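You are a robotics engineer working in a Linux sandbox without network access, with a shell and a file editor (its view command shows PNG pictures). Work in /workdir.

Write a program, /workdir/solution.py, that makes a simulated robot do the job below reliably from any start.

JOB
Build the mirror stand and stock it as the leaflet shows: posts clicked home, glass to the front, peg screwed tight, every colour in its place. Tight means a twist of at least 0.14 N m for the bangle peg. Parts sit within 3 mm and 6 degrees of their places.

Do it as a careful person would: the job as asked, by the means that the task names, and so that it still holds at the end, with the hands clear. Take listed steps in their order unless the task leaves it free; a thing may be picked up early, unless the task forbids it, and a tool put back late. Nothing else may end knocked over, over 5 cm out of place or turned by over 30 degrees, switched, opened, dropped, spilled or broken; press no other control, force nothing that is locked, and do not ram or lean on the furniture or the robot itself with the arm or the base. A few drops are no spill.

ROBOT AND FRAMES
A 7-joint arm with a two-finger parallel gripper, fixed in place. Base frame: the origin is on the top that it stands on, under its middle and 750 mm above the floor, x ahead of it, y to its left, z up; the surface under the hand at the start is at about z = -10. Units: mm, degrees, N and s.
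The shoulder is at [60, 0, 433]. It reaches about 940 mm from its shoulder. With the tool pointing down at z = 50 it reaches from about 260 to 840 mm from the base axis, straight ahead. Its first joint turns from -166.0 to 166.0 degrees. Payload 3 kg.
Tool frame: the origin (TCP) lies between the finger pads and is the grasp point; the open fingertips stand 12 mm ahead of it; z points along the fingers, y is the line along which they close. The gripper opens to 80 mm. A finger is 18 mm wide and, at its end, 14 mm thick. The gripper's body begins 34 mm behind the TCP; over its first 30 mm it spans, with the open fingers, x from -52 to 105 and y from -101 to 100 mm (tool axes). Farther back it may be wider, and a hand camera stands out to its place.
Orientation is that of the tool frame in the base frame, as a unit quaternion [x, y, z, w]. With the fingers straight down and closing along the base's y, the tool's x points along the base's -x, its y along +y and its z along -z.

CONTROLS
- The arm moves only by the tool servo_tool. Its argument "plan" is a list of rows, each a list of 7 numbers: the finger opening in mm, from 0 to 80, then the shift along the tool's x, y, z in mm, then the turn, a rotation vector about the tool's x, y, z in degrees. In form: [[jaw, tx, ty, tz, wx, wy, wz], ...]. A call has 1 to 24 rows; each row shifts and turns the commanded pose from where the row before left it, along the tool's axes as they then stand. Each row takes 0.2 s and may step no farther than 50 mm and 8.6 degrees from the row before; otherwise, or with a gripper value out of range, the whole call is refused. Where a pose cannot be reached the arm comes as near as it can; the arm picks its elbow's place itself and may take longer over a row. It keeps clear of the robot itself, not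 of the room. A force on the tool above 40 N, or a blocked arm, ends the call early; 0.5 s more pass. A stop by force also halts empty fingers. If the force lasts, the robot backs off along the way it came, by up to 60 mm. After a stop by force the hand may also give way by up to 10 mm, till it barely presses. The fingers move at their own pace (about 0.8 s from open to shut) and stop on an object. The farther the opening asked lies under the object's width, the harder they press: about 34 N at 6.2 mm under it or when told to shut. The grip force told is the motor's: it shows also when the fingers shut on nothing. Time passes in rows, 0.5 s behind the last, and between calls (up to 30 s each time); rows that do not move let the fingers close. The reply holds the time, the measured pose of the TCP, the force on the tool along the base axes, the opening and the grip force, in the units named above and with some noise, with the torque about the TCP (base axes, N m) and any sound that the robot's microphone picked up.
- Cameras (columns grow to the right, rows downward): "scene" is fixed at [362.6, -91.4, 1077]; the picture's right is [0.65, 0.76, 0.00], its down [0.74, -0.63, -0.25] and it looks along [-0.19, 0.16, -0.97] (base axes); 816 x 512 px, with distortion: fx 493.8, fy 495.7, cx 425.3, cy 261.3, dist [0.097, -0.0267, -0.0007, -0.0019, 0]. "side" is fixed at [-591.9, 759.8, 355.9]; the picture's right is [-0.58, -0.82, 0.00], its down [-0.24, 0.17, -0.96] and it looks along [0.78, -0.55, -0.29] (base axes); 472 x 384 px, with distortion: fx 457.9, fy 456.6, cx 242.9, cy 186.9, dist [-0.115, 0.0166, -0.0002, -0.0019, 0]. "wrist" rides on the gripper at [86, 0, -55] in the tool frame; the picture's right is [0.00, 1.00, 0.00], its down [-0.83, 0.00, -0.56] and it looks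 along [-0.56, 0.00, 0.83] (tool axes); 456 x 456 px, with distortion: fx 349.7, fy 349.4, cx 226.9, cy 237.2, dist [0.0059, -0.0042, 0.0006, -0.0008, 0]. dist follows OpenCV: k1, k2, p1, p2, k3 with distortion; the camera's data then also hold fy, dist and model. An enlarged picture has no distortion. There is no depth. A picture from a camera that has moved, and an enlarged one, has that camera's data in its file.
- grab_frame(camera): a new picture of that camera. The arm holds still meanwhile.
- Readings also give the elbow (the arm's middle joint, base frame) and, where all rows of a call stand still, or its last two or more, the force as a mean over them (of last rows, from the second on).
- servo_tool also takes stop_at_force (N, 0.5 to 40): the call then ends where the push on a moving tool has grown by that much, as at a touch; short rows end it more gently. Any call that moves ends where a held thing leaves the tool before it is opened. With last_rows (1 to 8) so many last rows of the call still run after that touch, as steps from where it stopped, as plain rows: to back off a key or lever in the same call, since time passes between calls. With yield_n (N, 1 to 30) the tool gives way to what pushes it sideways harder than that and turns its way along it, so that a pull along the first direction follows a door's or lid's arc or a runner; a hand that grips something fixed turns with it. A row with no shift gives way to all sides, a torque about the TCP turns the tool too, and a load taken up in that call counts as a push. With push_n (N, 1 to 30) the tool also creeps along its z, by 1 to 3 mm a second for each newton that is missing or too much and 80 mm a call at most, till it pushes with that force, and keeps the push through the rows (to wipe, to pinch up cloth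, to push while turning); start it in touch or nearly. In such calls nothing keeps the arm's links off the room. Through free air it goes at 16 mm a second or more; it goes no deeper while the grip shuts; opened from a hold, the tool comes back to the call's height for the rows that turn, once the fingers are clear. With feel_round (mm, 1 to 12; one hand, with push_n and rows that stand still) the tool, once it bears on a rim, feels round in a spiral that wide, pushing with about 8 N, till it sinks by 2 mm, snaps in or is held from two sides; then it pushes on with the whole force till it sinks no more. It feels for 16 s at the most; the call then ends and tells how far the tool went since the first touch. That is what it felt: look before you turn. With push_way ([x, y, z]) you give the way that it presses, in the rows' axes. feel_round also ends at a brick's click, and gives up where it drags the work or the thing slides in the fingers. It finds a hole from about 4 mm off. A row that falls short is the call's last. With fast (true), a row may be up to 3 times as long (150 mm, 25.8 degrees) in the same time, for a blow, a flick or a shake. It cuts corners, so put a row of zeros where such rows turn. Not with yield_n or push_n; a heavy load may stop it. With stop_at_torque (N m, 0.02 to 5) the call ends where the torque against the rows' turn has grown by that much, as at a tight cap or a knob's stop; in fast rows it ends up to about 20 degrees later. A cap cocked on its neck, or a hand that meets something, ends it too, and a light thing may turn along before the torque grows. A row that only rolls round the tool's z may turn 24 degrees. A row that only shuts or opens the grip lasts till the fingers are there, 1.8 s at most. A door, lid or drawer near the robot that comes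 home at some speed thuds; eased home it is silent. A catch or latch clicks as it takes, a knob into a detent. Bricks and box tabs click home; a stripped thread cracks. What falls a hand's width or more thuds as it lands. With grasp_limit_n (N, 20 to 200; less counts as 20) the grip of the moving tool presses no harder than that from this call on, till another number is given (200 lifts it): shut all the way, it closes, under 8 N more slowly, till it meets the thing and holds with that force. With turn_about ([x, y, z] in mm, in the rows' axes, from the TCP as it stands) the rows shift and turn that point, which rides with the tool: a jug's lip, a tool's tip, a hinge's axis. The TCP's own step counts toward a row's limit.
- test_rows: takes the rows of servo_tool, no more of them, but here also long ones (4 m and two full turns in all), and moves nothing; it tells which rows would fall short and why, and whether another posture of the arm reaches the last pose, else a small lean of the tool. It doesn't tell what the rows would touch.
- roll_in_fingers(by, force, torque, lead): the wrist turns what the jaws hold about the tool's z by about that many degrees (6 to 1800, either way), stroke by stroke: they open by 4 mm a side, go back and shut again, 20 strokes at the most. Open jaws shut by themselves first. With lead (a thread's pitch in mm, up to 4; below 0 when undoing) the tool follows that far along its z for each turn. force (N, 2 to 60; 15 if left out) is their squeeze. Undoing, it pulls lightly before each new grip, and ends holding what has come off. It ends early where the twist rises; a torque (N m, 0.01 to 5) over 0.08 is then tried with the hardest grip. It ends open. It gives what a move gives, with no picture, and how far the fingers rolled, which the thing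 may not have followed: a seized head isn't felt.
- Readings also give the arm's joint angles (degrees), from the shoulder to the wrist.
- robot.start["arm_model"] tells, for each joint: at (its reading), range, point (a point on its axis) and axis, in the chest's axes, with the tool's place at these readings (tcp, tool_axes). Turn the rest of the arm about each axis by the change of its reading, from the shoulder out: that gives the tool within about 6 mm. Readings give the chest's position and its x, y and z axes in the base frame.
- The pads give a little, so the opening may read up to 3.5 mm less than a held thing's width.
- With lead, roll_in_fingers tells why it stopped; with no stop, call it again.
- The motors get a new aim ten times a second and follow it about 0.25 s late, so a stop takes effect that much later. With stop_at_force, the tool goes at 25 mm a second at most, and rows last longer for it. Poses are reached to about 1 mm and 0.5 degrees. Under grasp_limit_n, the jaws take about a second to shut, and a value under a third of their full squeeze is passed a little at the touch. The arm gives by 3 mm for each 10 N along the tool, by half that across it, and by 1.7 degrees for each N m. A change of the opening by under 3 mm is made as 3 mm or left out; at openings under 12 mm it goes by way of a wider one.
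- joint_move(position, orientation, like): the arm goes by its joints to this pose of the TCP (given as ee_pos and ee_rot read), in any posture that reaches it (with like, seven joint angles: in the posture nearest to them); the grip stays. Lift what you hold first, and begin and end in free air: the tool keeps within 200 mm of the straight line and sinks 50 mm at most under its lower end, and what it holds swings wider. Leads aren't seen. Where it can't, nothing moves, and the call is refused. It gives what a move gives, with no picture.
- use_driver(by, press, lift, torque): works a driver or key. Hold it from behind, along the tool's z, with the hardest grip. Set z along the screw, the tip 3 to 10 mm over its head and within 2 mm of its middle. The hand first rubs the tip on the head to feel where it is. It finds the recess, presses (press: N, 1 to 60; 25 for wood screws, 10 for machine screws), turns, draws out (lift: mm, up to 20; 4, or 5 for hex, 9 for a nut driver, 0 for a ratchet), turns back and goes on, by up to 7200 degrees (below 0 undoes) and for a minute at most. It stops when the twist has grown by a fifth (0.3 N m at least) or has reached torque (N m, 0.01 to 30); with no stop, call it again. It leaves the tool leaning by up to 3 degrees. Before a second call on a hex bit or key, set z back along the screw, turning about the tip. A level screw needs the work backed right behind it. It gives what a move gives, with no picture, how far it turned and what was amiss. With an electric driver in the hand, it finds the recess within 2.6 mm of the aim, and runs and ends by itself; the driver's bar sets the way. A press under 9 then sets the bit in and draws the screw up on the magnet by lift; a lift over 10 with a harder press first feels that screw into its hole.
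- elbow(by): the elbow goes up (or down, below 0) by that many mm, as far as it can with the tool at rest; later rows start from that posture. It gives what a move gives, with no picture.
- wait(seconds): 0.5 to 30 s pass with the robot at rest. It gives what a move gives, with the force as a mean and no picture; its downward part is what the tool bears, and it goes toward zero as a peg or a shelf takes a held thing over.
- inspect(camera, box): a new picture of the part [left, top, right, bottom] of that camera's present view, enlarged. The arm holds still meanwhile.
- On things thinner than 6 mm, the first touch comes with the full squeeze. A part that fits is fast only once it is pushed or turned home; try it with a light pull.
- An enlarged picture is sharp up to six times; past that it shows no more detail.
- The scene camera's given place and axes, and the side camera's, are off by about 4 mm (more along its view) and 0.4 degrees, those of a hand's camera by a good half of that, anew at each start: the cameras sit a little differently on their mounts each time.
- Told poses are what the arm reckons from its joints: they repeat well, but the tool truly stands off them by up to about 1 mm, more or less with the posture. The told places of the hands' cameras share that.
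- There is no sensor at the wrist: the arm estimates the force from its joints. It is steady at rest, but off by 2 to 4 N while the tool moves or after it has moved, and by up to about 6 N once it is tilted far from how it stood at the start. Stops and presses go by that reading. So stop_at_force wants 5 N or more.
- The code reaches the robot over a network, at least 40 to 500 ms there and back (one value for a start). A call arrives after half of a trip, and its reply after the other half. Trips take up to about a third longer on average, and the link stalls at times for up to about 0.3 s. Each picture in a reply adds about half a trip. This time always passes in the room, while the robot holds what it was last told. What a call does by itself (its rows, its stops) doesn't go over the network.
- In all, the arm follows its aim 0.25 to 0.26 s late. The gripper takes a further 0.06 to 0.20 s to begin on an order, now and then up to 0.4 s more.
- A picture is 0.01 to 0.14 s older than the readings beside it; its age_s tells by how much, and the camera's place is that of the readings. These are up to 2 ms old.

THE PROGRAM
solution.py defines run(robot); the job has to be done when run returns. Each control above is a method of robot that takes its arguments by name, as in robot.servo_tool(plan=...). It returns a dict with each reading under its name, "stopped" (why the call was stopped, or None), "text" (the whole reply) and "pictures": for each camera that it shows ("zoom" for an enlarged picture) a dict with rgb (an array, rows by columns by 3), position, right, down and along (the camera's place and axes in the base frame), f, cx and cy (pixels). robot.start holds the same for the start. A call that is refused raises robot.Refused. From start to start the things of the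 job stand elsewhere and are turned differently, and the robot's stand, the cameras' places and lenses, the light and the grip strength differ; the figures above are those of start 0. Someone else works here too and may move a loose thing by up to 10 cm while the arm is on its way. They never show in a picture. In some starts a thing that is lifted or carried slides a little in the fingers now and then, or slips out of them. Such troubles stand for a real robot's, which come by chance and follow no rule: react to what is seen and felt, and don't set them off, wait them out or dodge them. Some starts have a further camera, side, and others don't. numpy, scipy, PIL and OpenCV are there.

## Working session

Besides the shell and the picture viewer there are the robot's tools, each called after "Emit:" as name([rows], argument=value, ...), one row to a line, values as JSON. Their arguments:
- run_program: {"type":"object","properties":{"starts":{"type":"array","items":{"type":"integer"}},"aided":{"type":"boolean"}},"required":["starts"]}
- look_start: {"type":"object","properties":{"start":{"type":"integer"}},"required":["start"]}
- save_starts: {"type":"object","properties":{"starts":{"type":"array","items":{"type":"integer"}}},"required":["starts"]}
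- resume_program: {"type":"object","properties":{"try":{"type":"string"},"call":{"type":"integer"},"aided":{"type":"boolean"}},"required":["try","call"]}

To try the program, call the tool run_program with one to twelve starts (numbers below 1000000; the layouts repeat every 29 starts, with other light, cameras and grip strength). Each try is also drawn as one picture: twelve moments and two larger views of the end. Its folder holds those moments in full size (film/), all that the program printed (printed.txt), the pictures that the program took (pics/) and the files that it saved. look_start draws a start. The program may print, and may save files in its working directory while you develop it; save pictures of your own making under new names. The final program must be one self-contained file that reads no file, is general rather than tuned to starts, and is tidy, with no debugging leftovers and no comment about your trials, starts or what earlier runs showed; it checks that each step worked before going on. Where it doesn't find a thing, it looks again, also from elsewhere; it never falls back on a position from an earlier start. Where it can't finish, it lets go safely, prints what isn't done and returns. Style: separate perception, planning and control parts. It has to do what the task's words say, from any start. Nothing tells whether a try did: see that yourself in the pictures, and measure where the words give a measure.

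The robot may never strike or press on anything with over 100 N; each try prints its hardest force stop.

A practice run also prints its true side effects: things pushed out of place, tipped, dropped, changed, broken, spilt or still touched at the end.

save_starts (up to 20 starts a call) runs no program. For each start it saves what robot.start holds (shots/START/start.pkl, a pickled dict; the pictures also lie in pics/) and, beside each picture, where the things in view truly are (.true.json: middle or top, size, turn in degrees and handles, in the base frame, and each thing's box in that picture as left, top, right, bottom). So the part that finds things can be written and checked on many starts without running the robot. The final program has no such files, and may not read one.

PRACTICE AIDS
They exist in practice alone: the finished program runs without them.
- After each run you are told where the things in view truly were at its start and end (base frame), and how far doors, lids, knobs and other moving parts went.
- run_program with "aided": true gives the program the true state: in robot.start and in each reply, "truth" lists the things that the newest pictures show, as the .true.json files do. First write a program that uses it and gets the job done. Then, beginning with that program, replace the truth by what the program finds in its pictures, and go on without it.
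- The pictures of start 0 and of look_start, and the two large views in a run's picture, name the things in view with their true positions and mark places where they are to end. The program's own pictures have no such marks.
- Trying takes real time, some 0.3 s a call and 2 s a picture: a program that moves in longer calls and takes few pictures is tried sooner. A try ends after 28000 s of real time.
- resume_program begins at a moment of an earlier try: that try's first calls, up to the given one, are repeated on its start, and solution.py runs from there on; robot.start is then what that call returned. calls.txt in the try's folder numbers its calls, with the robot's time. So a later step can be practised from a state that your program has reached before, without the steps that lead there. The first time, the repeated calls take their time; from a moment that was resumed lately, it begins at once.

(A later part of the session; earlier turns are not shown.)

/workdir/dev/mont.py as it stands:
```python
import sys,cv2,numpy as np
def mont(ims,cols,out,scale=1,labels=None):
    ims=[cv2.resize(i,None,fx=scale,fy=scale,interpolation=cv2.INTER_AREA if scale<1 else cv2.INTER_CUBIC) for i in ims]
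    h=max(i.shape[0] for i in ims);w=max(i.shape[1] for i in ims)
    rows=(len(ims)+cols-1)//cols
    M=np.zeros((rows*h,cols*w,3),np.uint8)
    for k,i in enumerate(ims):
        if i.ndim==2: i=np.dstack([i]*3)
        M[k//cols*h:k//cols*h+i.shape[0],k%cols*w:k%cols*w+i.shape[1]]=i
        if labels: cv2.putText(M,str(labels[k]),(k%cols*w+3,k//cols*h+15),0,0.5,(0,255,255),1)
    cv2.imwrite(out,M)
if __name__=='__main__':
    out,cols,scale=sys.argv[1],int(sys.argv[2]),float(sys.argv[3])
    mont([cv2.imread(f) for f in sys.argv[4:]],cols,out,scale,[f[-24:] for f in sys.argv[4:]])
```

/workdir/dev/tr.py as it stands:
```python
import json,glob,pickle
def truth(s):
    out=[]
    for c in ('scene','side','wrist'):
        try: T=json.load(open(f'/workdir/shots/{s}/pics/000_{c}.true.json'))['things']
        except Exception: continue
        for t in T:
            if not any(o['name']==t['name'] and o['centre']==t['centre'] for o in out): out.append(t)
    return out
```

View /workdir/dev/v/a.png

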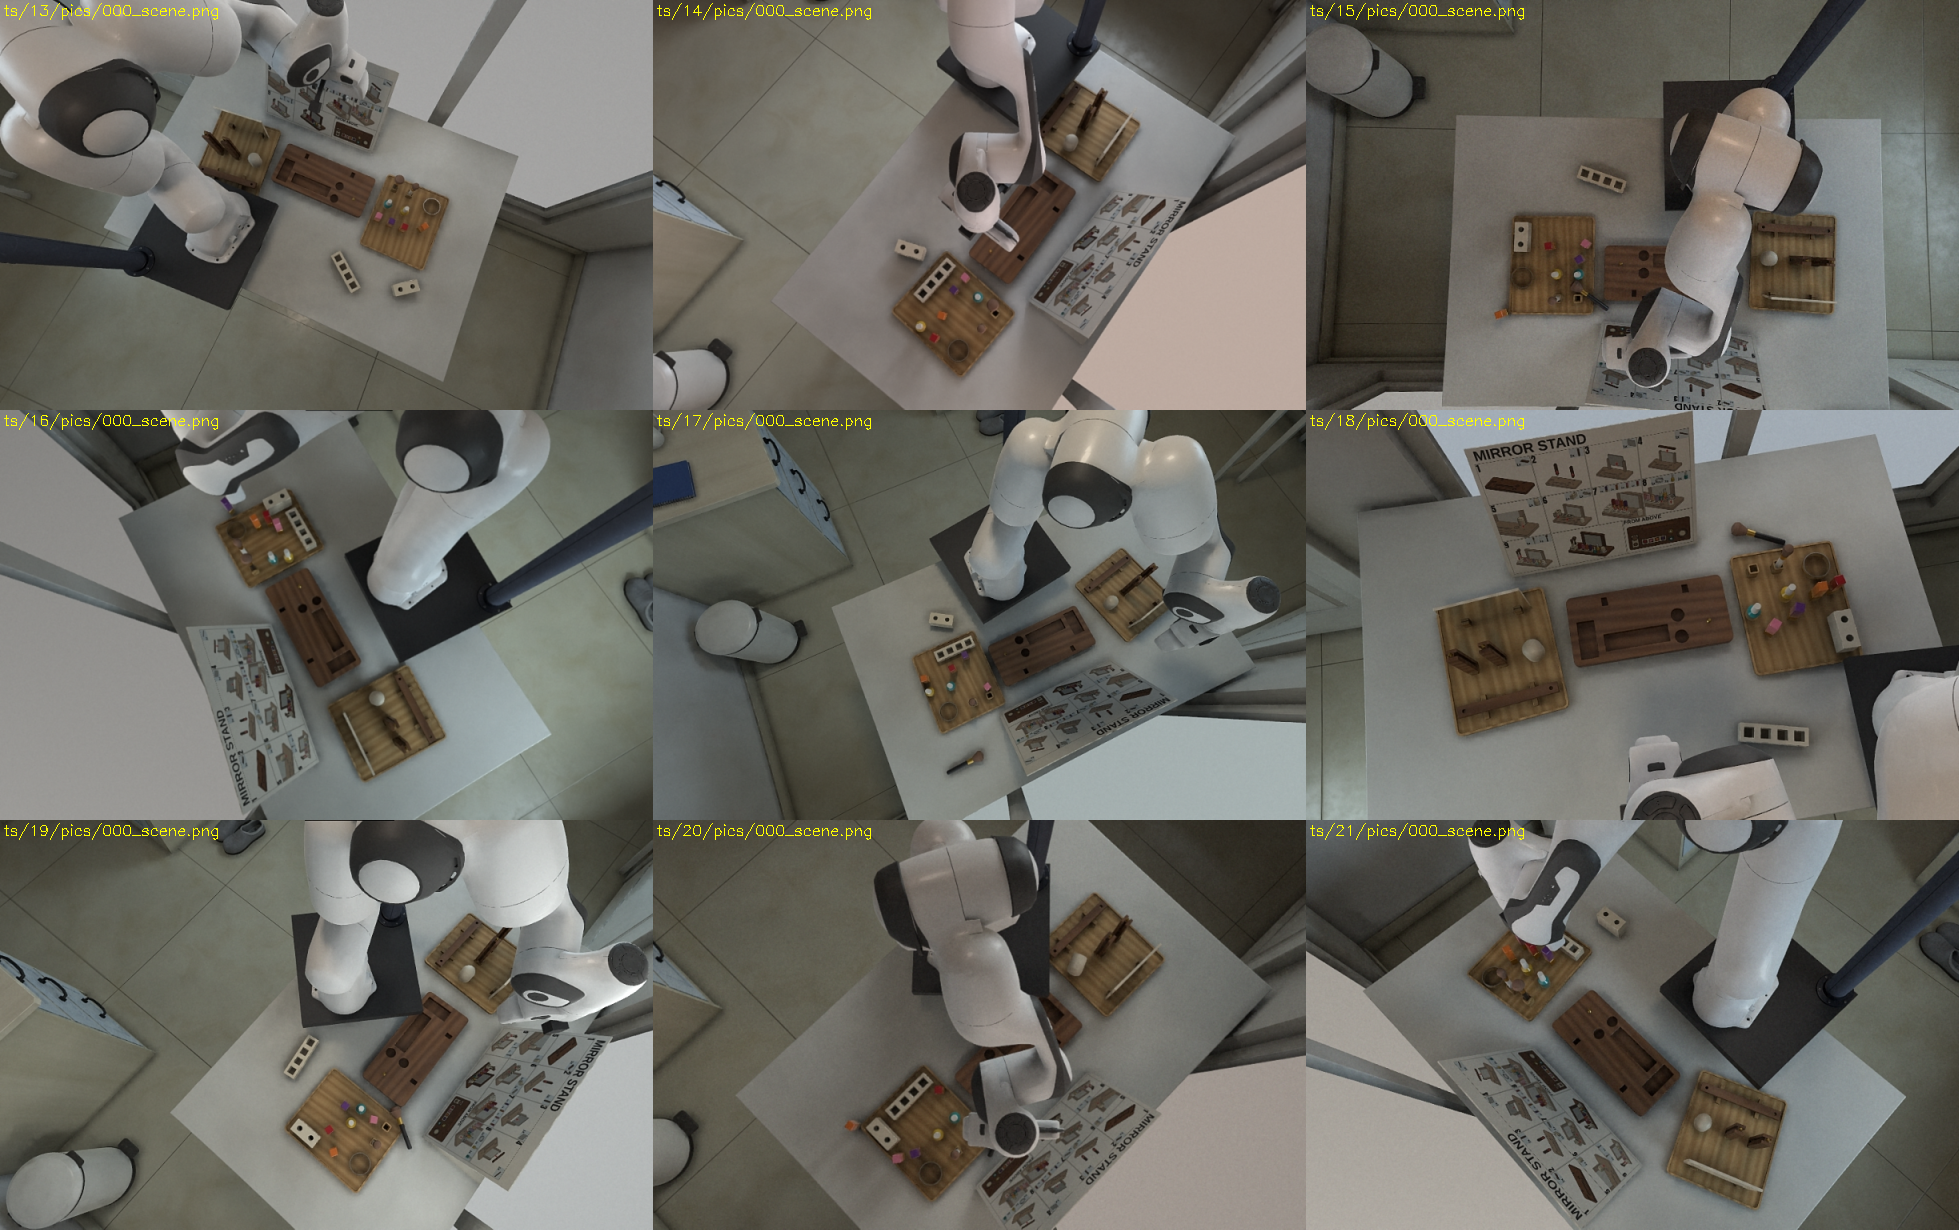

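View /workdir/dev/v/b.png

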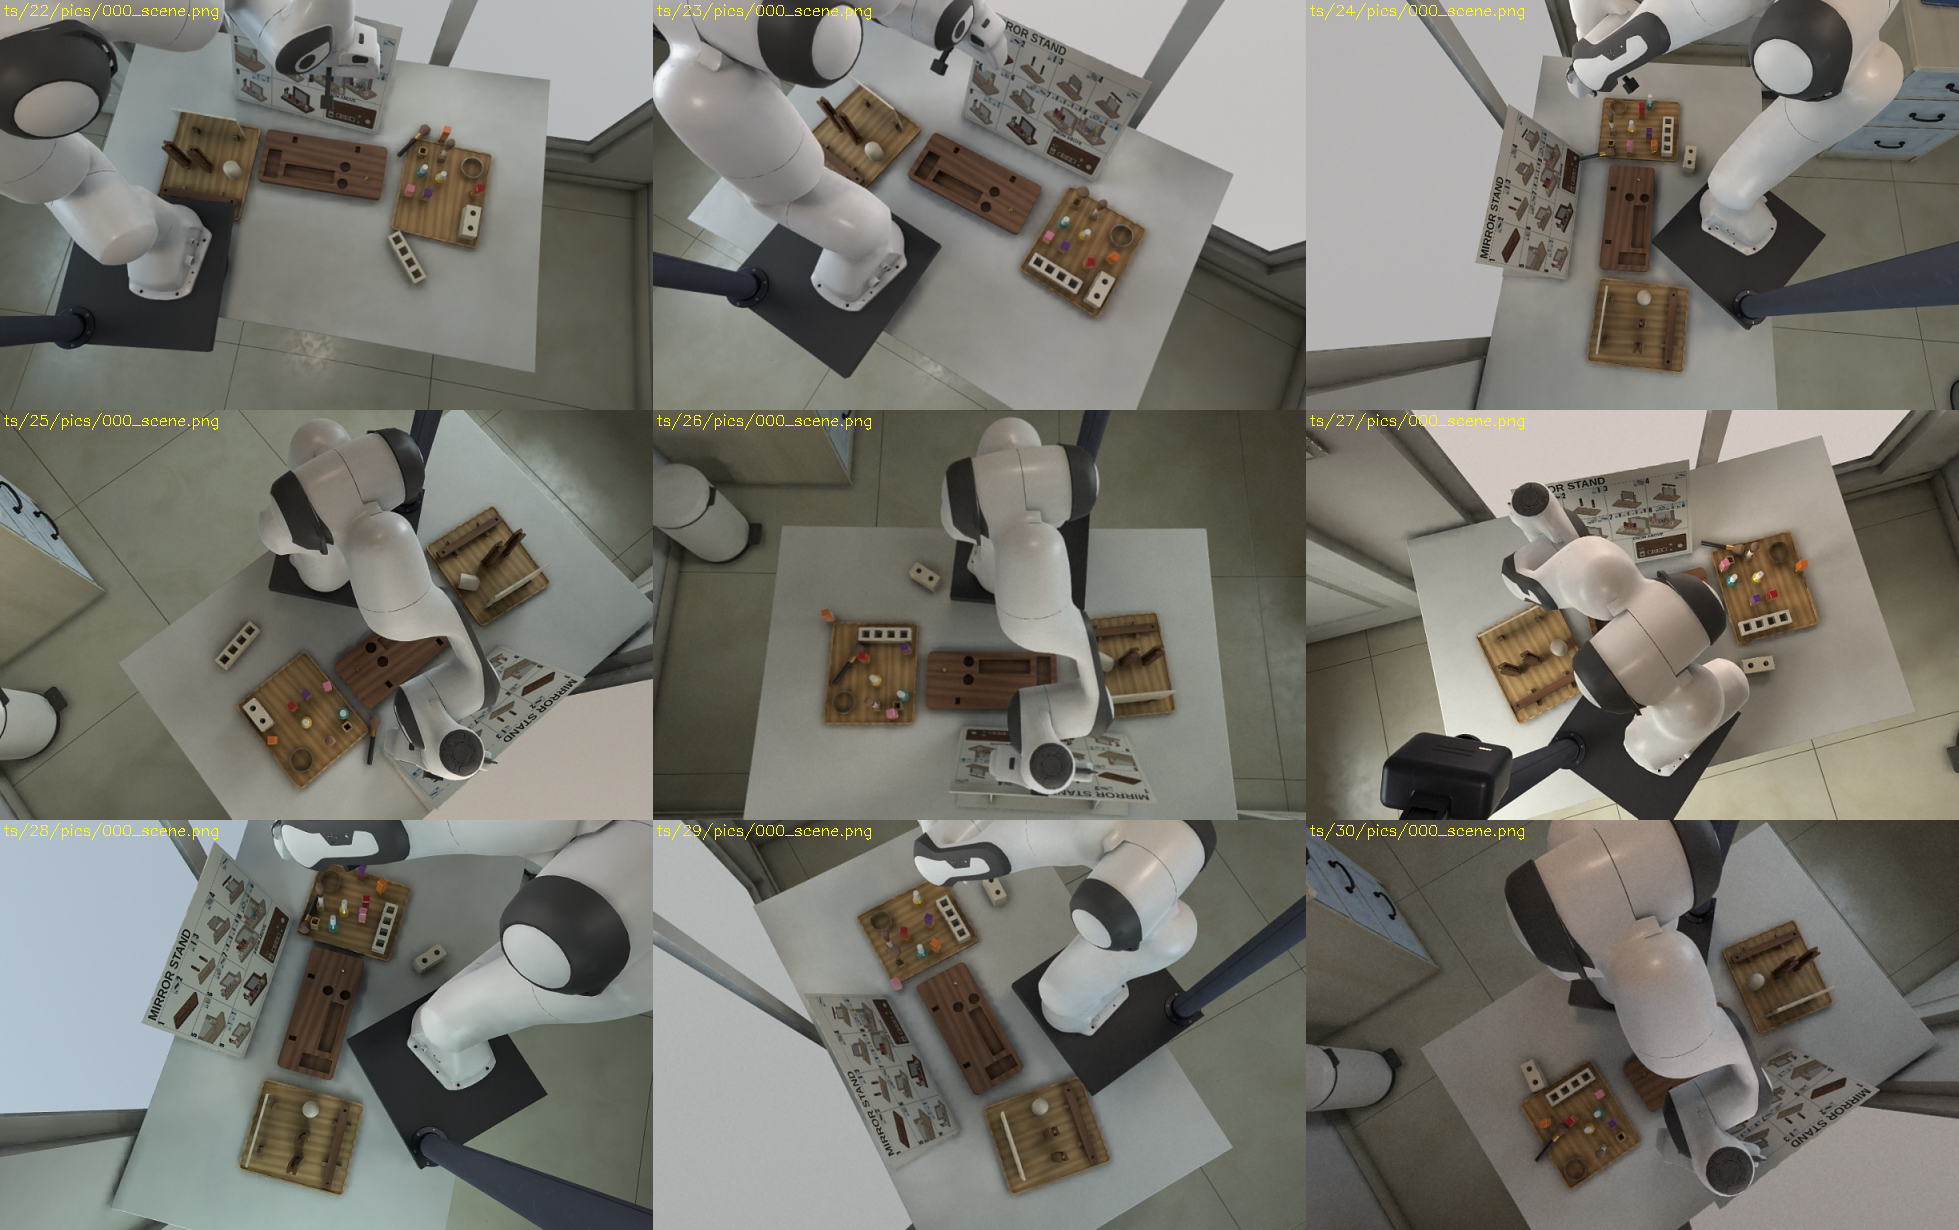

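```bash
cd /workdir; cat > solution.py <<'E'
import numpy as np, os, sys, time
def run(robot):
    print(os.getcwd(), sys.version, [a for a in dir(robot) if not a.startswith('_')])
    r=robot.servo_tool(plan=[[80,0,-40,-10,0,0,0]]*4)
    print(r.keys()); print(r['text']); print(list(r['pictures']))
    print(r.get('truth'))
    for box in ([325,50,545,190],[330,65,440,135],[430,65,540,135],[330,120,440,190],[430,120,540,190],[450,145,530,185],[345,200,520,300]):
        r=robot.inspect(camera='scene',box=box)
        p=r['pictures']['zoom']
        print({k:(v if k!='rgb' else v.shape) for k,v in p.items()})
    print(r['text'])
    r=robot.inspect(camera='wrist',box=[0,0,456,456])
    p=r['pictures']['zoom']
    print({k:(v if k!='rgb' else v.shape) for k,v in p.items()})
    r=robot.inspect(camera='wrist',box=[100,100,300,200])
    p=r['pictures']['zoom']
    print({k:(v if k!='rgb' else v.shape) for k,v in p.items()})
    r=robot.grab_frame(camera='wrist')
    print(r['text'])
E
```

```text
(no output)
```

Emit:
run_program(starts=[5], aided=true)

```text
start 5: the program ran to its end; ended at 3 s after 11 calls; force stops 0; side effects: none; picture: runs/003_start5/film.png
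truly, at the start (base frame, mm): mirror middle [826.0, 390.0, 61.0], turned -126.0 degrees; top rail middle [676.0, 498.0, 13.0], turned -126.0 degrees; bangle middle [329.0, -194.0, 7.0], turned -139.0 degrees; lipstick rack middle [286.0, 2.0, 13.0], turned -139.0 degrees; brush holder middle [224.0, -98.0, 21.0], turned -125.0 degrees; red lipstick middle [309.0, -140.0, 35.0], turned 25.0 degrees; pink lipstick middle [296.0, -77.0, 35.0], turned -74.0 degrees; orange lipstick middle [275.0, -153.0, 35.0], turned 131.0 degrees; purple lipstick middle [338.0, -35.0, 35.0], turned -139.0 degrees; teal nail polish middle [399.0, -61.0, 32.0], turned -139.0 degrees; yellow nail polish middle [354.0, -100.0, 32.0], turned -139.0 degrees; black powder brush middle [451.0, -132.0, 12.0], turned 134.0 degrees; white blusher brush middle [400.0, -146.0, 60.0], turned -139.0 degrees; grooved post middle [780.0, 497.0, 73.0], turned -126.0 degrees; grooved post middle [745.0, 449.0, 73.0], turned -126.0 degrees; bangle peg middle [715.0, 388.0, 19.0], turned -8.0 degrees
truly, at the end (base frame, mm): mirror middle [826.0, 390.0, 61.0], turned -126.0 degrees; top rail middle [676.0, 498.0, 13.0], turned -126.0 degrees; bangle middle [329.0, -194.0, 7.0], turned -139.0 degrees; lipstick rack middle [286.0, 2.0, 13.0], turned -139.0 degrees; brush holder middle [224.0, -98.0, 21.0], turned -125.0 degrees; red lipstick middle [309.0, -140.0, 35.0], turned 25.0 degrees; pink lipstick middle [296.0, -77.0, 35.0], turned -74.0 degrees; orange lipstick middle [275.0, -153.0, 35.0], turned 131.0 degrees; purple lipstick middle [338.0, -35.0, 35.0], turned -139.0 degrees; teal nail polish middle [399.0, -61.0, 32.0], turned -139.0 degrees; yellow nail polish middle [354.0, -100.0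, 32.0], turned -139.0 degrees; black powder brush middle [451.0, -132.0, 12.0], turned 134.0 degrees; white blusher brush middle [400.0, -146.0, 60.0], turned -139.0 degrees; grooved post middle [780.0, 497.0, 73.0], turned -126.0 degrees; grooved post middle [745.0, 449.0, 73.0], turned -126.0 degrees; bangle peg middle [715.0, 388.0, 19.0], turned -8.0 degrees
5.0, 388.0, 19.0], 'size': [40.0, 40.0, 52.0], 'yaw': -8.0, 'tilt': 90, 'foot_top_z': [-1.0, 39.0]}]
{'position': array([ 121.6,  558.6, 1389.4]), 'right': array([-0.6688, -0.7435,  0.    ]), 'down': array([-0.6872,  0.6182, -0.3815]), 'along': array([ 0.2837, -0.2552, -0.9243]), 'f': 2522.7, 'cx': 372.0, 'cy': 771.9, 'age_s': 0.127, 'rgb': (510, 816, 3)}
{'position': array([ 121.6,  558.6, 1389.4]), 'right': array([-0.6688, -0.7435,  0.    ]), 'down': array([-0.6872,  0.6182, -0.3815]), 'along': array([ 0.2837, -0.2552, -0.9243]), 'f': 5042.6, 'cx': 703.8, 'cy': 1435.1, 'age_s': 0.123, 'rgb': (510, 816, 3)}
{'position': array([ 121.6,  558.6, 1389.4]), 'right': array([-0.6688, -0.7435,  0.    ]), 'down': array([-0.6872,  0.6182, -0.3815]), 'along': array([ 0.2837, -0.2552, -0.9243]), 'f': 5048.5, 'cx': -32.5, 'cy': 1436.7, 'age_s': 0.129, 'rgb': (510, 816, 3)}
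{'position': array([ 121.6,  558.6, 1389.4]), 'right': array([-0.6688, -0.7435,  0.    ]), 'down': array([-0.6872,  0.6182, -0.3815]), 'along': array([ 0.2837, -0.2552, -0.9243]), 'f': 5013.3, 'cx': 702.9, 'cy': 1030.6, 'age_s': 0.125, 'rgb': (510, 816, 3)}
{'position': array([ 121.6,  558.6, 1389.4]), 'right': array([-0.6688, -0.7435,  0.    ]), 'down': array([-0.6872,  0.6182, -0.3815]), 'along': array([ 0.2837, -0.2552, -0.9243]), 'f': 5013.3, 'cx': -30.1, 'cy': 1030.6, 'age_s': 0.121, 'rgb': (510, 816, 3)}
{'position': array([ 121.6,  558.6, 1389.4]), 'right': array([-0.6688, -0.7435,  0.    ]), 'down': array([-0.6872,  0.6182, -0.3815]), 'along': array([ 0.2837, -0.2552, -0.9243]), 'f': 6975.0, 'cx': -252.6, 'cy': 1233.9, 'age_s': 0.117, 'rgb': (510, 816, 3)}
{'position': array([ 121.6,  558.6, 1389.4]), 'right': array([-0.6688, -0.7435,  0.    ]), 'down': array([-0.6872,  0.6182, -0.3815]), 'along': array([ 0.2837, -0.2552, -0.9243]), 'f': 3183.4, 'cx': 374.2, 'cy': 307.4, 'age_s': 0.126, 'rgb': (510, 816, 3)}
4.67 times; it has an f, cx and cy of its own
{'position': array([ 394.3, -234.9,  386.7]), 'right': array([2.e-04, 1.e+00, 2.e-04]), 'down': array([ 8.273e-01, -4.000e-04,  5.618e-01]), 'along': array([ 5.618e-01,  1.000e-04, -8.273e-01]), 'f': 349.7, 'cx': 226.3, 'cy': 237.5, 'age_s': 0.111, 'rgb': (456, 456, 3)}
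{'position': array([ 394.3, -234.9,  386.7]), 'right': array([2.e-04, 1.e+00, 3.e-04]), 'down': array([ 8.273e-01, -4.000e-04,  5.618e-01]), 'along': array([ 5.618e-01,  1.000e-04, -8.273e-01]), 'f': 798.0, 'cx': 289.0, 'cy': 427.1, 'age_s': 0.131, 'rgb': (456, 456, 3)}
taken
```

```bash
cd /workdir; ls -R runs/003_start5; head -c 2500 runs/003_start5/printed.txt; cat runs/003_start5/calls.txt; cd runs/003_start5/pics; python3 /workdir/dev/mont.py /workdir/dev/v/a.png 2 1.2 $(ls *zoom*.png | sed -n 2,7p)
```

```text
runs/003_start5:
calls.txt
film
film.png
pics
printed.txt
solution.py

runs/003_start5/film:
00_0s.png
01_0s.png
02_0s.png
03_0s.png
04_0s.png
05_0s.png
06_3s.png
07_3s.png
08_3s.png
09_3s.png
10_3s.png
11_3s.png

runs/003_start5/pics:
000_scene.json
000_scene.png
000_side.json
000_side.png
000_wrist.json
000_wrist.png
002_zoom.json
002_zoom.png
003_zoom.json
003_zoom.png
004_zoom.json
004_zoom.png
005_zoom.json
005_zoom.png
006_zoom.json
006_zoom.png
007_zoom.json
007_zoom.png
008_zoom.json
008_zoom.png
009_zoom.json
009_zoom.png
010_zoom.json
010_zoom.png
011_wrist.json
011_wrist.png
/workdir/runs/003_start5 3.13.15 (main, Aug  5 2026, 12:25:43) [GCC 15.3.0] ['Refused', 'start']
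dict_keys(['stopped', 'text', 'clock', 'ee_pos', 'ee_rot', 'force', 'torque', 'grip_width', 'grip_force', 'joint angles', 'elbow', "joints allow a turn about the tool's z of", 'chest position', 'chest axes', 'truth', 'pictures'])
clock: 1.5
ee_pos: [479.4, -234.0, 332.1]
ee_rot: [-0.001, 1.0, 0.0, 0.0]
force: [-1.7, 0.8, -1.5]
torque: [0.04, -0.09, -0.02]
grip_width: 80.0
grip_force: 0.0
joint angles: [15.0, -4.8, -44.1, 138.6, -4.7, 45.0, -25.7]
elbow: [106.1, -47.1, 752.8]
joints allow a turn about the tool's z of: [140.0, -220.0]
chest position: [0.1, 0.1, 433.0]
chest axes: [[1.0, -0.0001, 0.0], [0.0001, 1.0, 0.0], [0.0, 0.0, 1.0]]
[]
[{'name': 'mirror', 'centre': [826.0, 390.0, 61.0], 'size': [164.0, 6.0, 124.0], 'yaw': -126.0, 'tilt': 0, 'foot_top_z': [-1.0, 123.0]}, {'name': 'top rail', 'centre': [676.0, 498.0, 13.0], 'size': [204.0, 22.0, 12.0], 'yaw': -126.0, 'tilt': 0, 'foot_top_z': [7.0, 19.0]}, {'name': 'bangle', 'centre': [329.0, -194.0, 7.0], 'size': [60.0, 60.0, 16.0], 'yaw': -139.0, 'tilt': 0, 'foot_top_z': [-1.0, 15.0]}, {'name': 'lipstick rack', 'centre': [286.0, 2.0, 13.0], 'size': [136.0, 36.0, 28.0], 'yaw': -139.0, 'tilt': 0, 'foot_top_z': [-1.0, 27.0]}, {'name': 'brush holder', 'centre': [224.0, -98.0, 21.0], 'size': [36.0, 80.0, 45.0], 'yaw': -125.0, 'tilt': 0, 'foot_top_z': [-1.0, 44.0]}, {'name': 'red lipstick', 'centre': [309.0, -140.0, 35.0], 'size': [19.0, 19.0, 72.0], 'yaw': 25.0, 'tilt': 0, 'foot_top_z': [-1.0, 71.0]}, {'name': 'pink lipstick', 'centre': [296.0, -77.0, 35.0], 'size': [19.0, 19.0, 72.0], 'yaw': -74.0, 'tilt': 0, 'foot_top_z': [-1.0, 71.0]}, {'name': 'orange lipstick', 'centre': [275.0, -153.0, 35.0], 'size': [19.0, 19.0, 72.0], 'yaw': 131.0, 'tilt': 0, 'foot_top_z': [-1.0, 71.0]}, {'name': 'purple lipstick', 'centre': [338.0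, -35.0, 35.0], 'size': [19.0, 19.0, 72.0], 'yaw': -139.0, 'tilt': 0, 'foot_top_z': [-1.0, 71.0]}, {'name': 'teal nail polish', 'centre': [399.0, -61.0, 32.0], 'size': [28.0, 28.0, 66.0], 'yaw': -139.0, 'tilt': 0, 'foot_top_z': [-1.0, 65.0]}, {'name': 'yellow nail polish', 'centre': [354.0, -100.0, 32.0], 'size': [28.0, 28.0, 66.0], 'yaw': -139.0, 'tilt': 0, 'foot_top_z': [-1.0, 65.0]}, {'name': 'black powder brush', 'centre': [451.0, -132.0, 12.0], 'size': [32.0, 32.0, 123.0], 'yaw': 134.0, 'tilt': 83, 'foot_top_z': [-11.0, 35.0]}, {'name': 'white blusher brush', 'centre': [400.0, -146.0, 60.0],1 1.5 s servo_tool
2 1.7 s inspect
3 1.8 s inspect
4 2.0 s inspect
5 2.1 s inspect
6 2.2 s inspect
7 2.4 s inspect
8 2.5 s inspect
9 2.6 s inspect
10 2.8 s inspect
11 2.9 s grab_frame
```

View /workdir/dev/v/a.png

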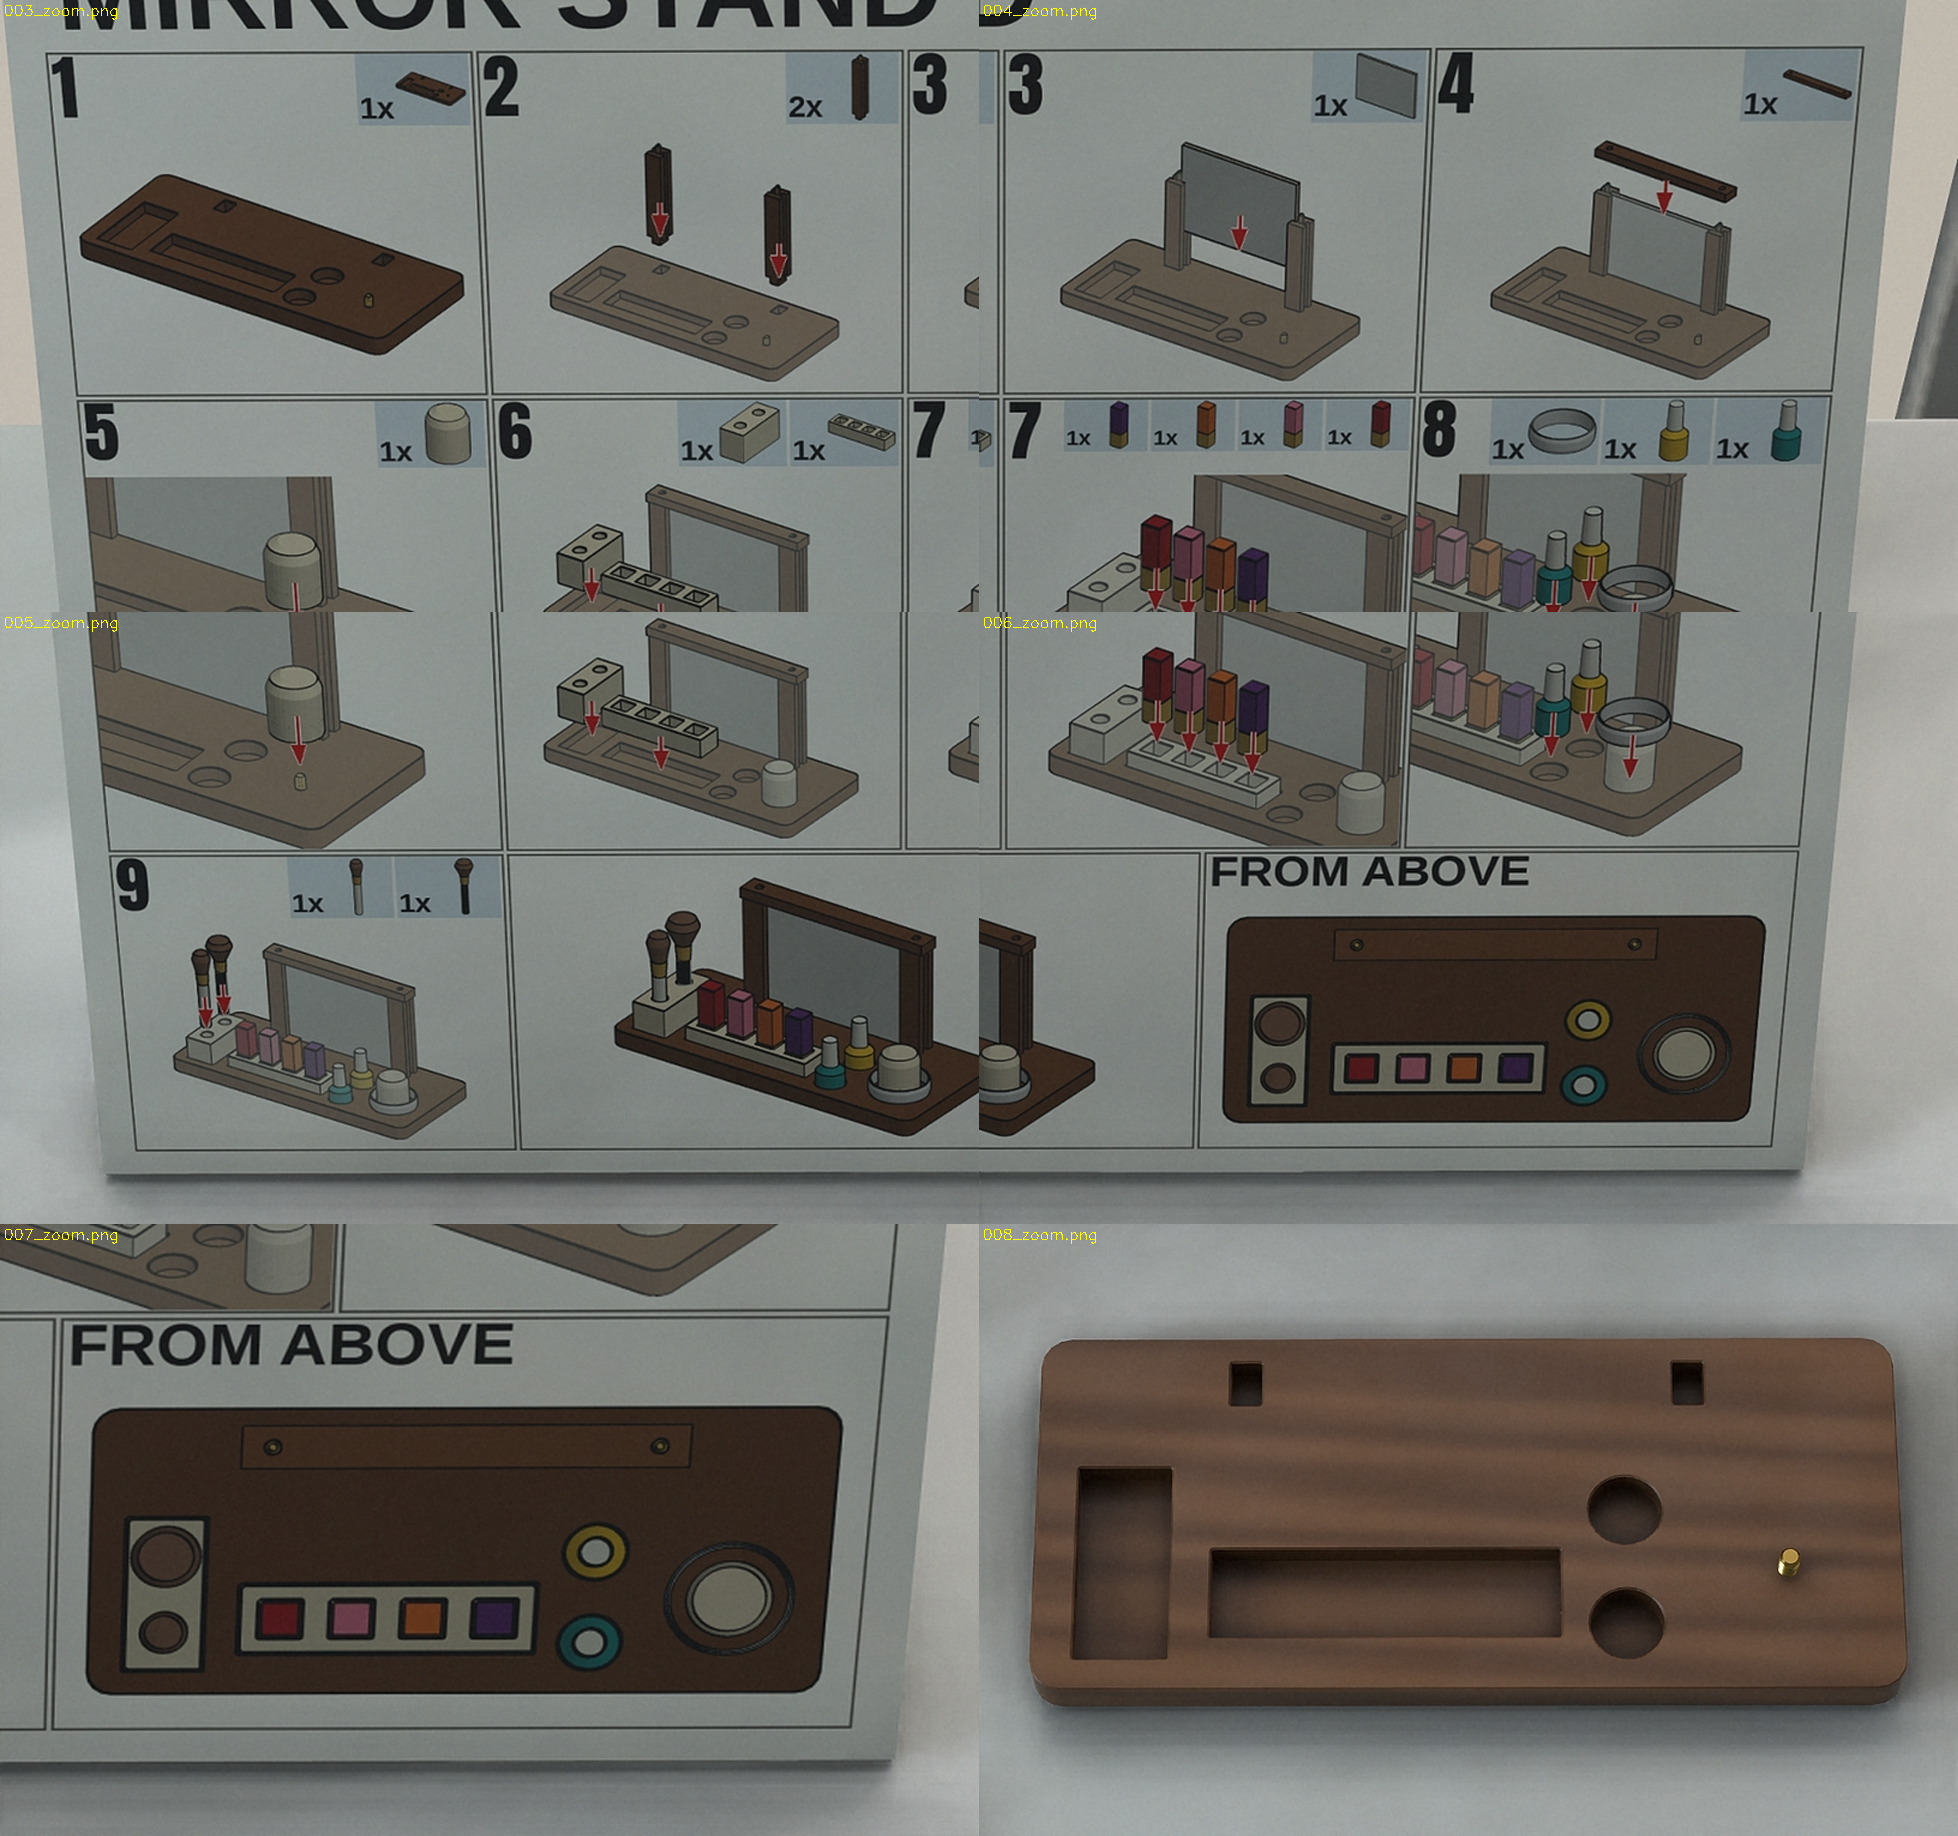

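```bash
cd /workdir/dev
python3 -c "
from tr import *
import numpy as np
for s in range(40):
    T=truth(s)
    d={t['name']:t for t in T}
    r=lambda t:np.hypot(t['centre'][0]-60,t['centre'][1])
    a=lambda t:np.degrees(np.arctan2(t['centre'][1],t['centre'][0]-60))
    P=[t for t in T if 'post' in t['name']]
    lo=min(T,key=r);hi=max(T,key=r)
    st=pickle.load(open(f'../shots/{s}/start.pkl','rb'))
    print(s,'near',lo['name'][:9],int(r(lo)),int(a(lo)),'far',hi['name'][:9],int(r(hi)),'mir',int(r(d['mirror'])),'az',int(min(map(a,T))),int(max(map(a,T))),'yaws',[int(t['yaw']-d['mirror']['yaw'])%360 for t in P+[d['top rail'],d['bangle peg']]],'z',d['mirror']['foot_top_z'][0],d['top rail']['foot_top_z'][0]-d['mirror']['foot_top_z'][0],st['pictures']['scene']['position'].astype(int),len(st['pictures']))
"
```

```text
0 near brush hol 259 -49 far grooved p 504 mir 486 az -49 111 yaws [0, 0, 0, 180] z -4.0 8.0 [ 362  -91 1077] 3
1 near pink lips 308 -2 far bangle 514 mir 478 az -35 114 yaws [0, 0, 0, 180] z 5.0 8.0 [ -10  478 1069] 3
2 near bangle pe 321 53 far bangle 524 mir 426 az -70 69 yaws [0, 0, 0, 34] z 5.0 8.0 [ 336  242 1101] 3
3 near brush hol 267 -31 far mirror 493 mir 493 az -31 110 yaws [0, 0, 0, 180] z -2.0 8.0 [ -56  275 1072] 3
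4 near lipstick  257 -31 far bangle 511 mir 461 az -31 116 yaws [0, 0, 0, 180] z 2.0 8.0 [ 459 -273 1405] 3
5 near brush hol 191 -30 far grooved p 874 mir 859 az -35 38 yaws [0, 0, 0, 118] z -1.0 8.0 [ 121  558 1389] 3
6 near brush hol 169 -33 far grooved p 823 mir 795 az -37 41 yaws [0, 0, 78, 180] z -2.0 -6.0 [ 549  183 1160] 3
7 near lipstick  282 -55 far black pow 550 mir 514 az -65 79 yaws [0, 0, 88, 180] z 0.0 -6.0 [ 283  164 1462] 3
8 near bangle pe 326 55 far red lipst 554 mir 438 az -82 75 yaws [0, 0, 0, 341] z 6.0 8.0 [ 338 -202 1466] 3
9 near brush hol 176 -19 far grooved p 850 mir 833 az -31 44 yaws [0, 0, 0, 180] z 1.0 8.0 [ 152  357 1108] 3
10 near top rail 230 62 far black pow 642 mir 361 az -85 62 yaws [0, 0, 0, 180] z -3.0 8.0 [ 503  -18 1128] 3
11 near lipstick  249 -1 far mirror 592 mir 592 az -12 110 yaws [0, 0, 0, 180] z 5.0 8.0 [ 365   13 1059] 3
12 near pink lips 292 -85 far orange li 546 mir 494 az -106 26 yaws [0, 0, 0, 68] z 4.0 8.0 [ 250 -150 1121] 3
13 near top rail 149 35 far bangle 669 mir 322 az -93 37 yaws [0, 0, 0, 180] z 4.0 8.0 [  -5 -404 1115] 3
14 near top rail 238 102 far bangle 810 mir 421 az 15 110 yaws [0, 0, 0, 180] z 3.0 8.0 [ 632  467 1443] 3
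15 near bangle pe 265 35 far orange li 671 mir 386 az -91 59 yaws [0, 0, 0, 180] z 2.0 8.0 [ 268 -168 1532] 3
16 near yellow na 322 -43 far purple li 555 mir 446 az -64 73 yaws [0, 0, 0, 180] z 3.0 8.0 [ 325  204 1102] 3
17 near brush hol 237 -92 far black pow 584 mir 500 az -92 65 yaws [0, 0, 0, 180] z 5.0 8.0 [ 392 -243 1154] 3
18 near brush hol 204 -74 far grooved p 855 mir 846 az -79 -1 yaws [0, 0, 0, 180] z -3.0 8.0 [ 554   35 1132] 3
19 near lipstick  217 -42 far mirror 506 mir 506 az -42 110 yaws [0, 0, 0, 180] z 1.0 8.0 [ 426  -42 1095] 3
20 near bangle pe 296 92 far bangle 540 mir 432 az -33 110 yaws [0, 0, 0, 27] z 3.0 8.0 [ 430   74 1447] 3
21 near top rail 240 59 far bangle 611 mir 408 az -86 59 yaws [0, 0, 0, 180] z 1.0 8.0 [ 467  170 1097] 3
22 near top rail 119 -8 far bangle 785 mir 304 az -89 9 yaws [0, 0, 0, 180] z -2.0 8.0 [ -97 -414 1103] 3
23 near bangle pe 276 41 far bangle 612 mir 396 az -66 64 yaws [0, 0, 0, 180] z -1.0 8.0 [  41 -352 1077] 3
24 near brush hol 211 -23 far bangle 514 mir 458 az -23 107 yaws [0, 0, 0, 180] z -2.0 8.0 [   6  395 1071] 3
25 near lipstick  302 -38 far grooved p 494 mir 494 az -38 116 yaws [0, 0, 0, 136] z 6.0 8.0 [ 493  131 1444] 3
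26 near brush hol 212 -86 far bangle 527 mir 462 az -86 70 yaws [0, 0, 0, 145] z 3.0 8.0 [ 565   33 1424] 3
27 near brush hol 248 -26 far bangle 518 mir 472 az -26 114 yaws [0, 0, 0, 180] z -2.0 8.0 [  25   66 1451] 3
28 near brush hol 201 -28 far bangle 510 mir 497 az -28 108 yaws [0, 0, 0, 180] z 3.0 8.0 [  26  308 1104] 3
29 near bangle pe 259 38 far bangle 570 mir 375 az -97 60 yaws [0, 0, 0, 180] z -2.0 8.0 [ 429  180 1441] 3
30 near pink lips 308 -2 far bangle 514 mir 478 az -35 114 yaws [0, 0, 0, 180] z 1.0 8.0 [ 307  105 1140] 3
31 near bangle pe 321 53 far bangle 524 mir 426 az -70 69 yaws [0, 0, 0, 34] z 3.0 8.0 [ 234  213 1114] 3
32 near brush hol 267 -31 far mirror 493 mir 493 az -31 110 yaws [0, 0, 0, 180] z -3.0 8.0 [ 305  367 1069] 3
33 near lipstick  295 -81 far bangle 530 mir 418 az -81 72 yaws [0, 0, 0, 180] z 5.0 8.0 [ 120 -342 1091] 3
34 near lipstick  272 -65 far grooved p 464 mir 464 az -68 84 yaws [0, 0, 0, 118] z 3.0 8.0 [-118   21 1427] 3
35 near top rail 252 82 far black pow 561 mir 486 az -62 82 yaws [0, 0, 78, 180] z 5.0 -6.0 [ 236  357 1118] 3
36 near top rail 240 118 far black pow 591 mir 483 az -22 118 yaws [0, 0, 88, 180] z -3.0 -6.0 [ 332  376 1088] 3
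37 near bangle pe 326 55 far red lipst 554 mir 438 az -82 75 yaws [0, 0, 0, 341] z -3.0 8.0 [ 362  311 1435] 3
38 near top rail 280 110 far black pow 556 mir 417 az -30 110 yaws [0, 0, 0, 180] z 5.0 8.0 [ 291 -283 1094] 3
39 near lipstick  233 -30 far black pow 561 mir 470 az -36 115 yaws [0, 0, 0, 180] z 0.0 8.0 [ 350  294 1509] 3
```

```bash
cd /workdir/dev; python3 -c "
import pickle
for s in range(0,40):
    st=pickle.load(open(f'../shots/{s}/start.pkl','rb'))
    print(s,st['arm_model']['point'][0],st['chest position'],st['chest axes'][0],st['ee_pos'],st['ee_rot'],[int(x) for x in st['joint angles']],st['pictures']['scene']['f'],st['pictures']['wrist']['f'])
" | awk 'NR<=8 || NR==14 || NR==19|| NR==23'
```

```text
0 [60.0, 0.0, 0.0] [-0.2, 0.1, 433.0] [1.0, 0.0, 0.0] [107.9, 409.2, 274.0] [0.0, 1.0, -0.001, 0.0] [76, -6, 7, 153, 1, 33, 82] 493.8 349.7
1 [60.0, 0.0, 0.0] [-0.1, 0.1, 432.8] [1.0, -0.0003, 0.0] [507.3, 173.0, 260.3] [0.0, 1.0, 0.0, 0.0] [21, 5, 0, 141, 0, 33, 21] 454.4 349.7
2 [60.0, 0.0, 0.0] [0.0, 0.0, 432.9] [1.0, -0.0003, 0.0] [351.4, -328.8, 294.7] [-0.001, 1.0, -0.001, 0.001] [-48, -5, 0, 148, 0, 37, -48] 469.4 349.7
3 [60.0, 0.0, 0.0] [-0.1, 0.1, 433.1] [1.0, 0.0, 0.0] [484.5, -16.2, 259.1] [0.001, 1.0, 0.0, 0.0] [39, -3, -42, 151, -4, 31, 1] 513.9 349.7
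4 [60.0, 0.0, 0.0] [0.2, 0.1, 433.1] [1.0, 0.0001, 0.0] [202.5, 415.1, 338.8] [0.0, 1.0, 0.0, 0.002] [69, -11, 1, 146, 0, 44, 70] 671.7 349.7
5 [60.0, 0.0, 0.0] [0.1, 0.1, 433.0] [1.0, 0.0, 0.0] [479.5, -74.1, 292.2] [0.0, 1.0, 0.0, 0.0] [23, -8, -33, 150, -8, 37, -4] 681.5 349.7
6 [60.0, 0.0, 0.0] [-0.0, -0.0, 433.1] [1.0, -0.0004, 0.0] [511.5, 227.3, 235.3] [0.001, 1.0, 0.0, 0.0] [26, 11, 0, 136, 0, 31, 26] 493.4 349.7
7 [60.0, 0.0, 0.0] [-0.1, 0.0, 432.9] [1.0, 0.0, 0.0] [442.4, 142.2, 265.3] [0.0, 1.0, 0.0, 0.0] [17, -6, 3, 154, 0, 31, 19] 540.7 349.7
13 [60.0, 0.0, 0.0] [-0.1, 0.2, 432.9] [1.0, -0.0004, 0.0] [458.0, -191.0, 307.8] [0.0, 1.0, 0.0, 0.0] [-25, -6, 0, 147, 0, 39, -25] 409.3 349.7
18 [60.0, 0.0, 0.0] [-0.2, 0.0, 432.9] [1.0, 0.0002, 0.0] [541.8, 90.5, 298.0] [-0.001, 1.0, 0.001, 0.0] [9, 1, 1, 138, 0, 39, 10] 681.5 349.7
22 [60.0, 0.0, 0.0] [0.1, -0.2, 433.1] [1.0, 0.0001, 0.0] [400.4, -355.7, 273.7] [0.0, 1.0, 0.0, 0.0] [-43, 5, -2, 138, 0, 36, -46] 525.7 349.7
```

Emit:
look_start(start=22)

```text
clock: 0.0
ee_pos: [400.4, -355.7, 273.7]
ee_rot: [0.0, 1.0, 0.0, 0.0]
force: [0.0, 0.0, 0.0]
torque: [0.0, 0.0, 0.0]
grip_width: 79.9
grip_force: 0.1
joint angles: [-43.5, 5.1, -2.7, 138.5, 0.4, 36.5, -46.5]
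elbow: [137.0, -77.9, 741.1]
chest position: [0.1, -0.2, 433.1]
chest axes: [[1.0, 0.0001, 0.0], [-0.0001, 1.0, 0.0], [0.0, 0.0, 1.0]]
pictures: runs/004_start22/pics/000_scene.png, runs/004_start22/pics/000_wrist.png, runs/004_start22/pics/000_side.png
```

```bash
cd /workdir; python3 dev/mont.py dev/v/a.png 3 1.3 shots/{22,13,18}/pics/000_side.png
```

```text
(no output)
```

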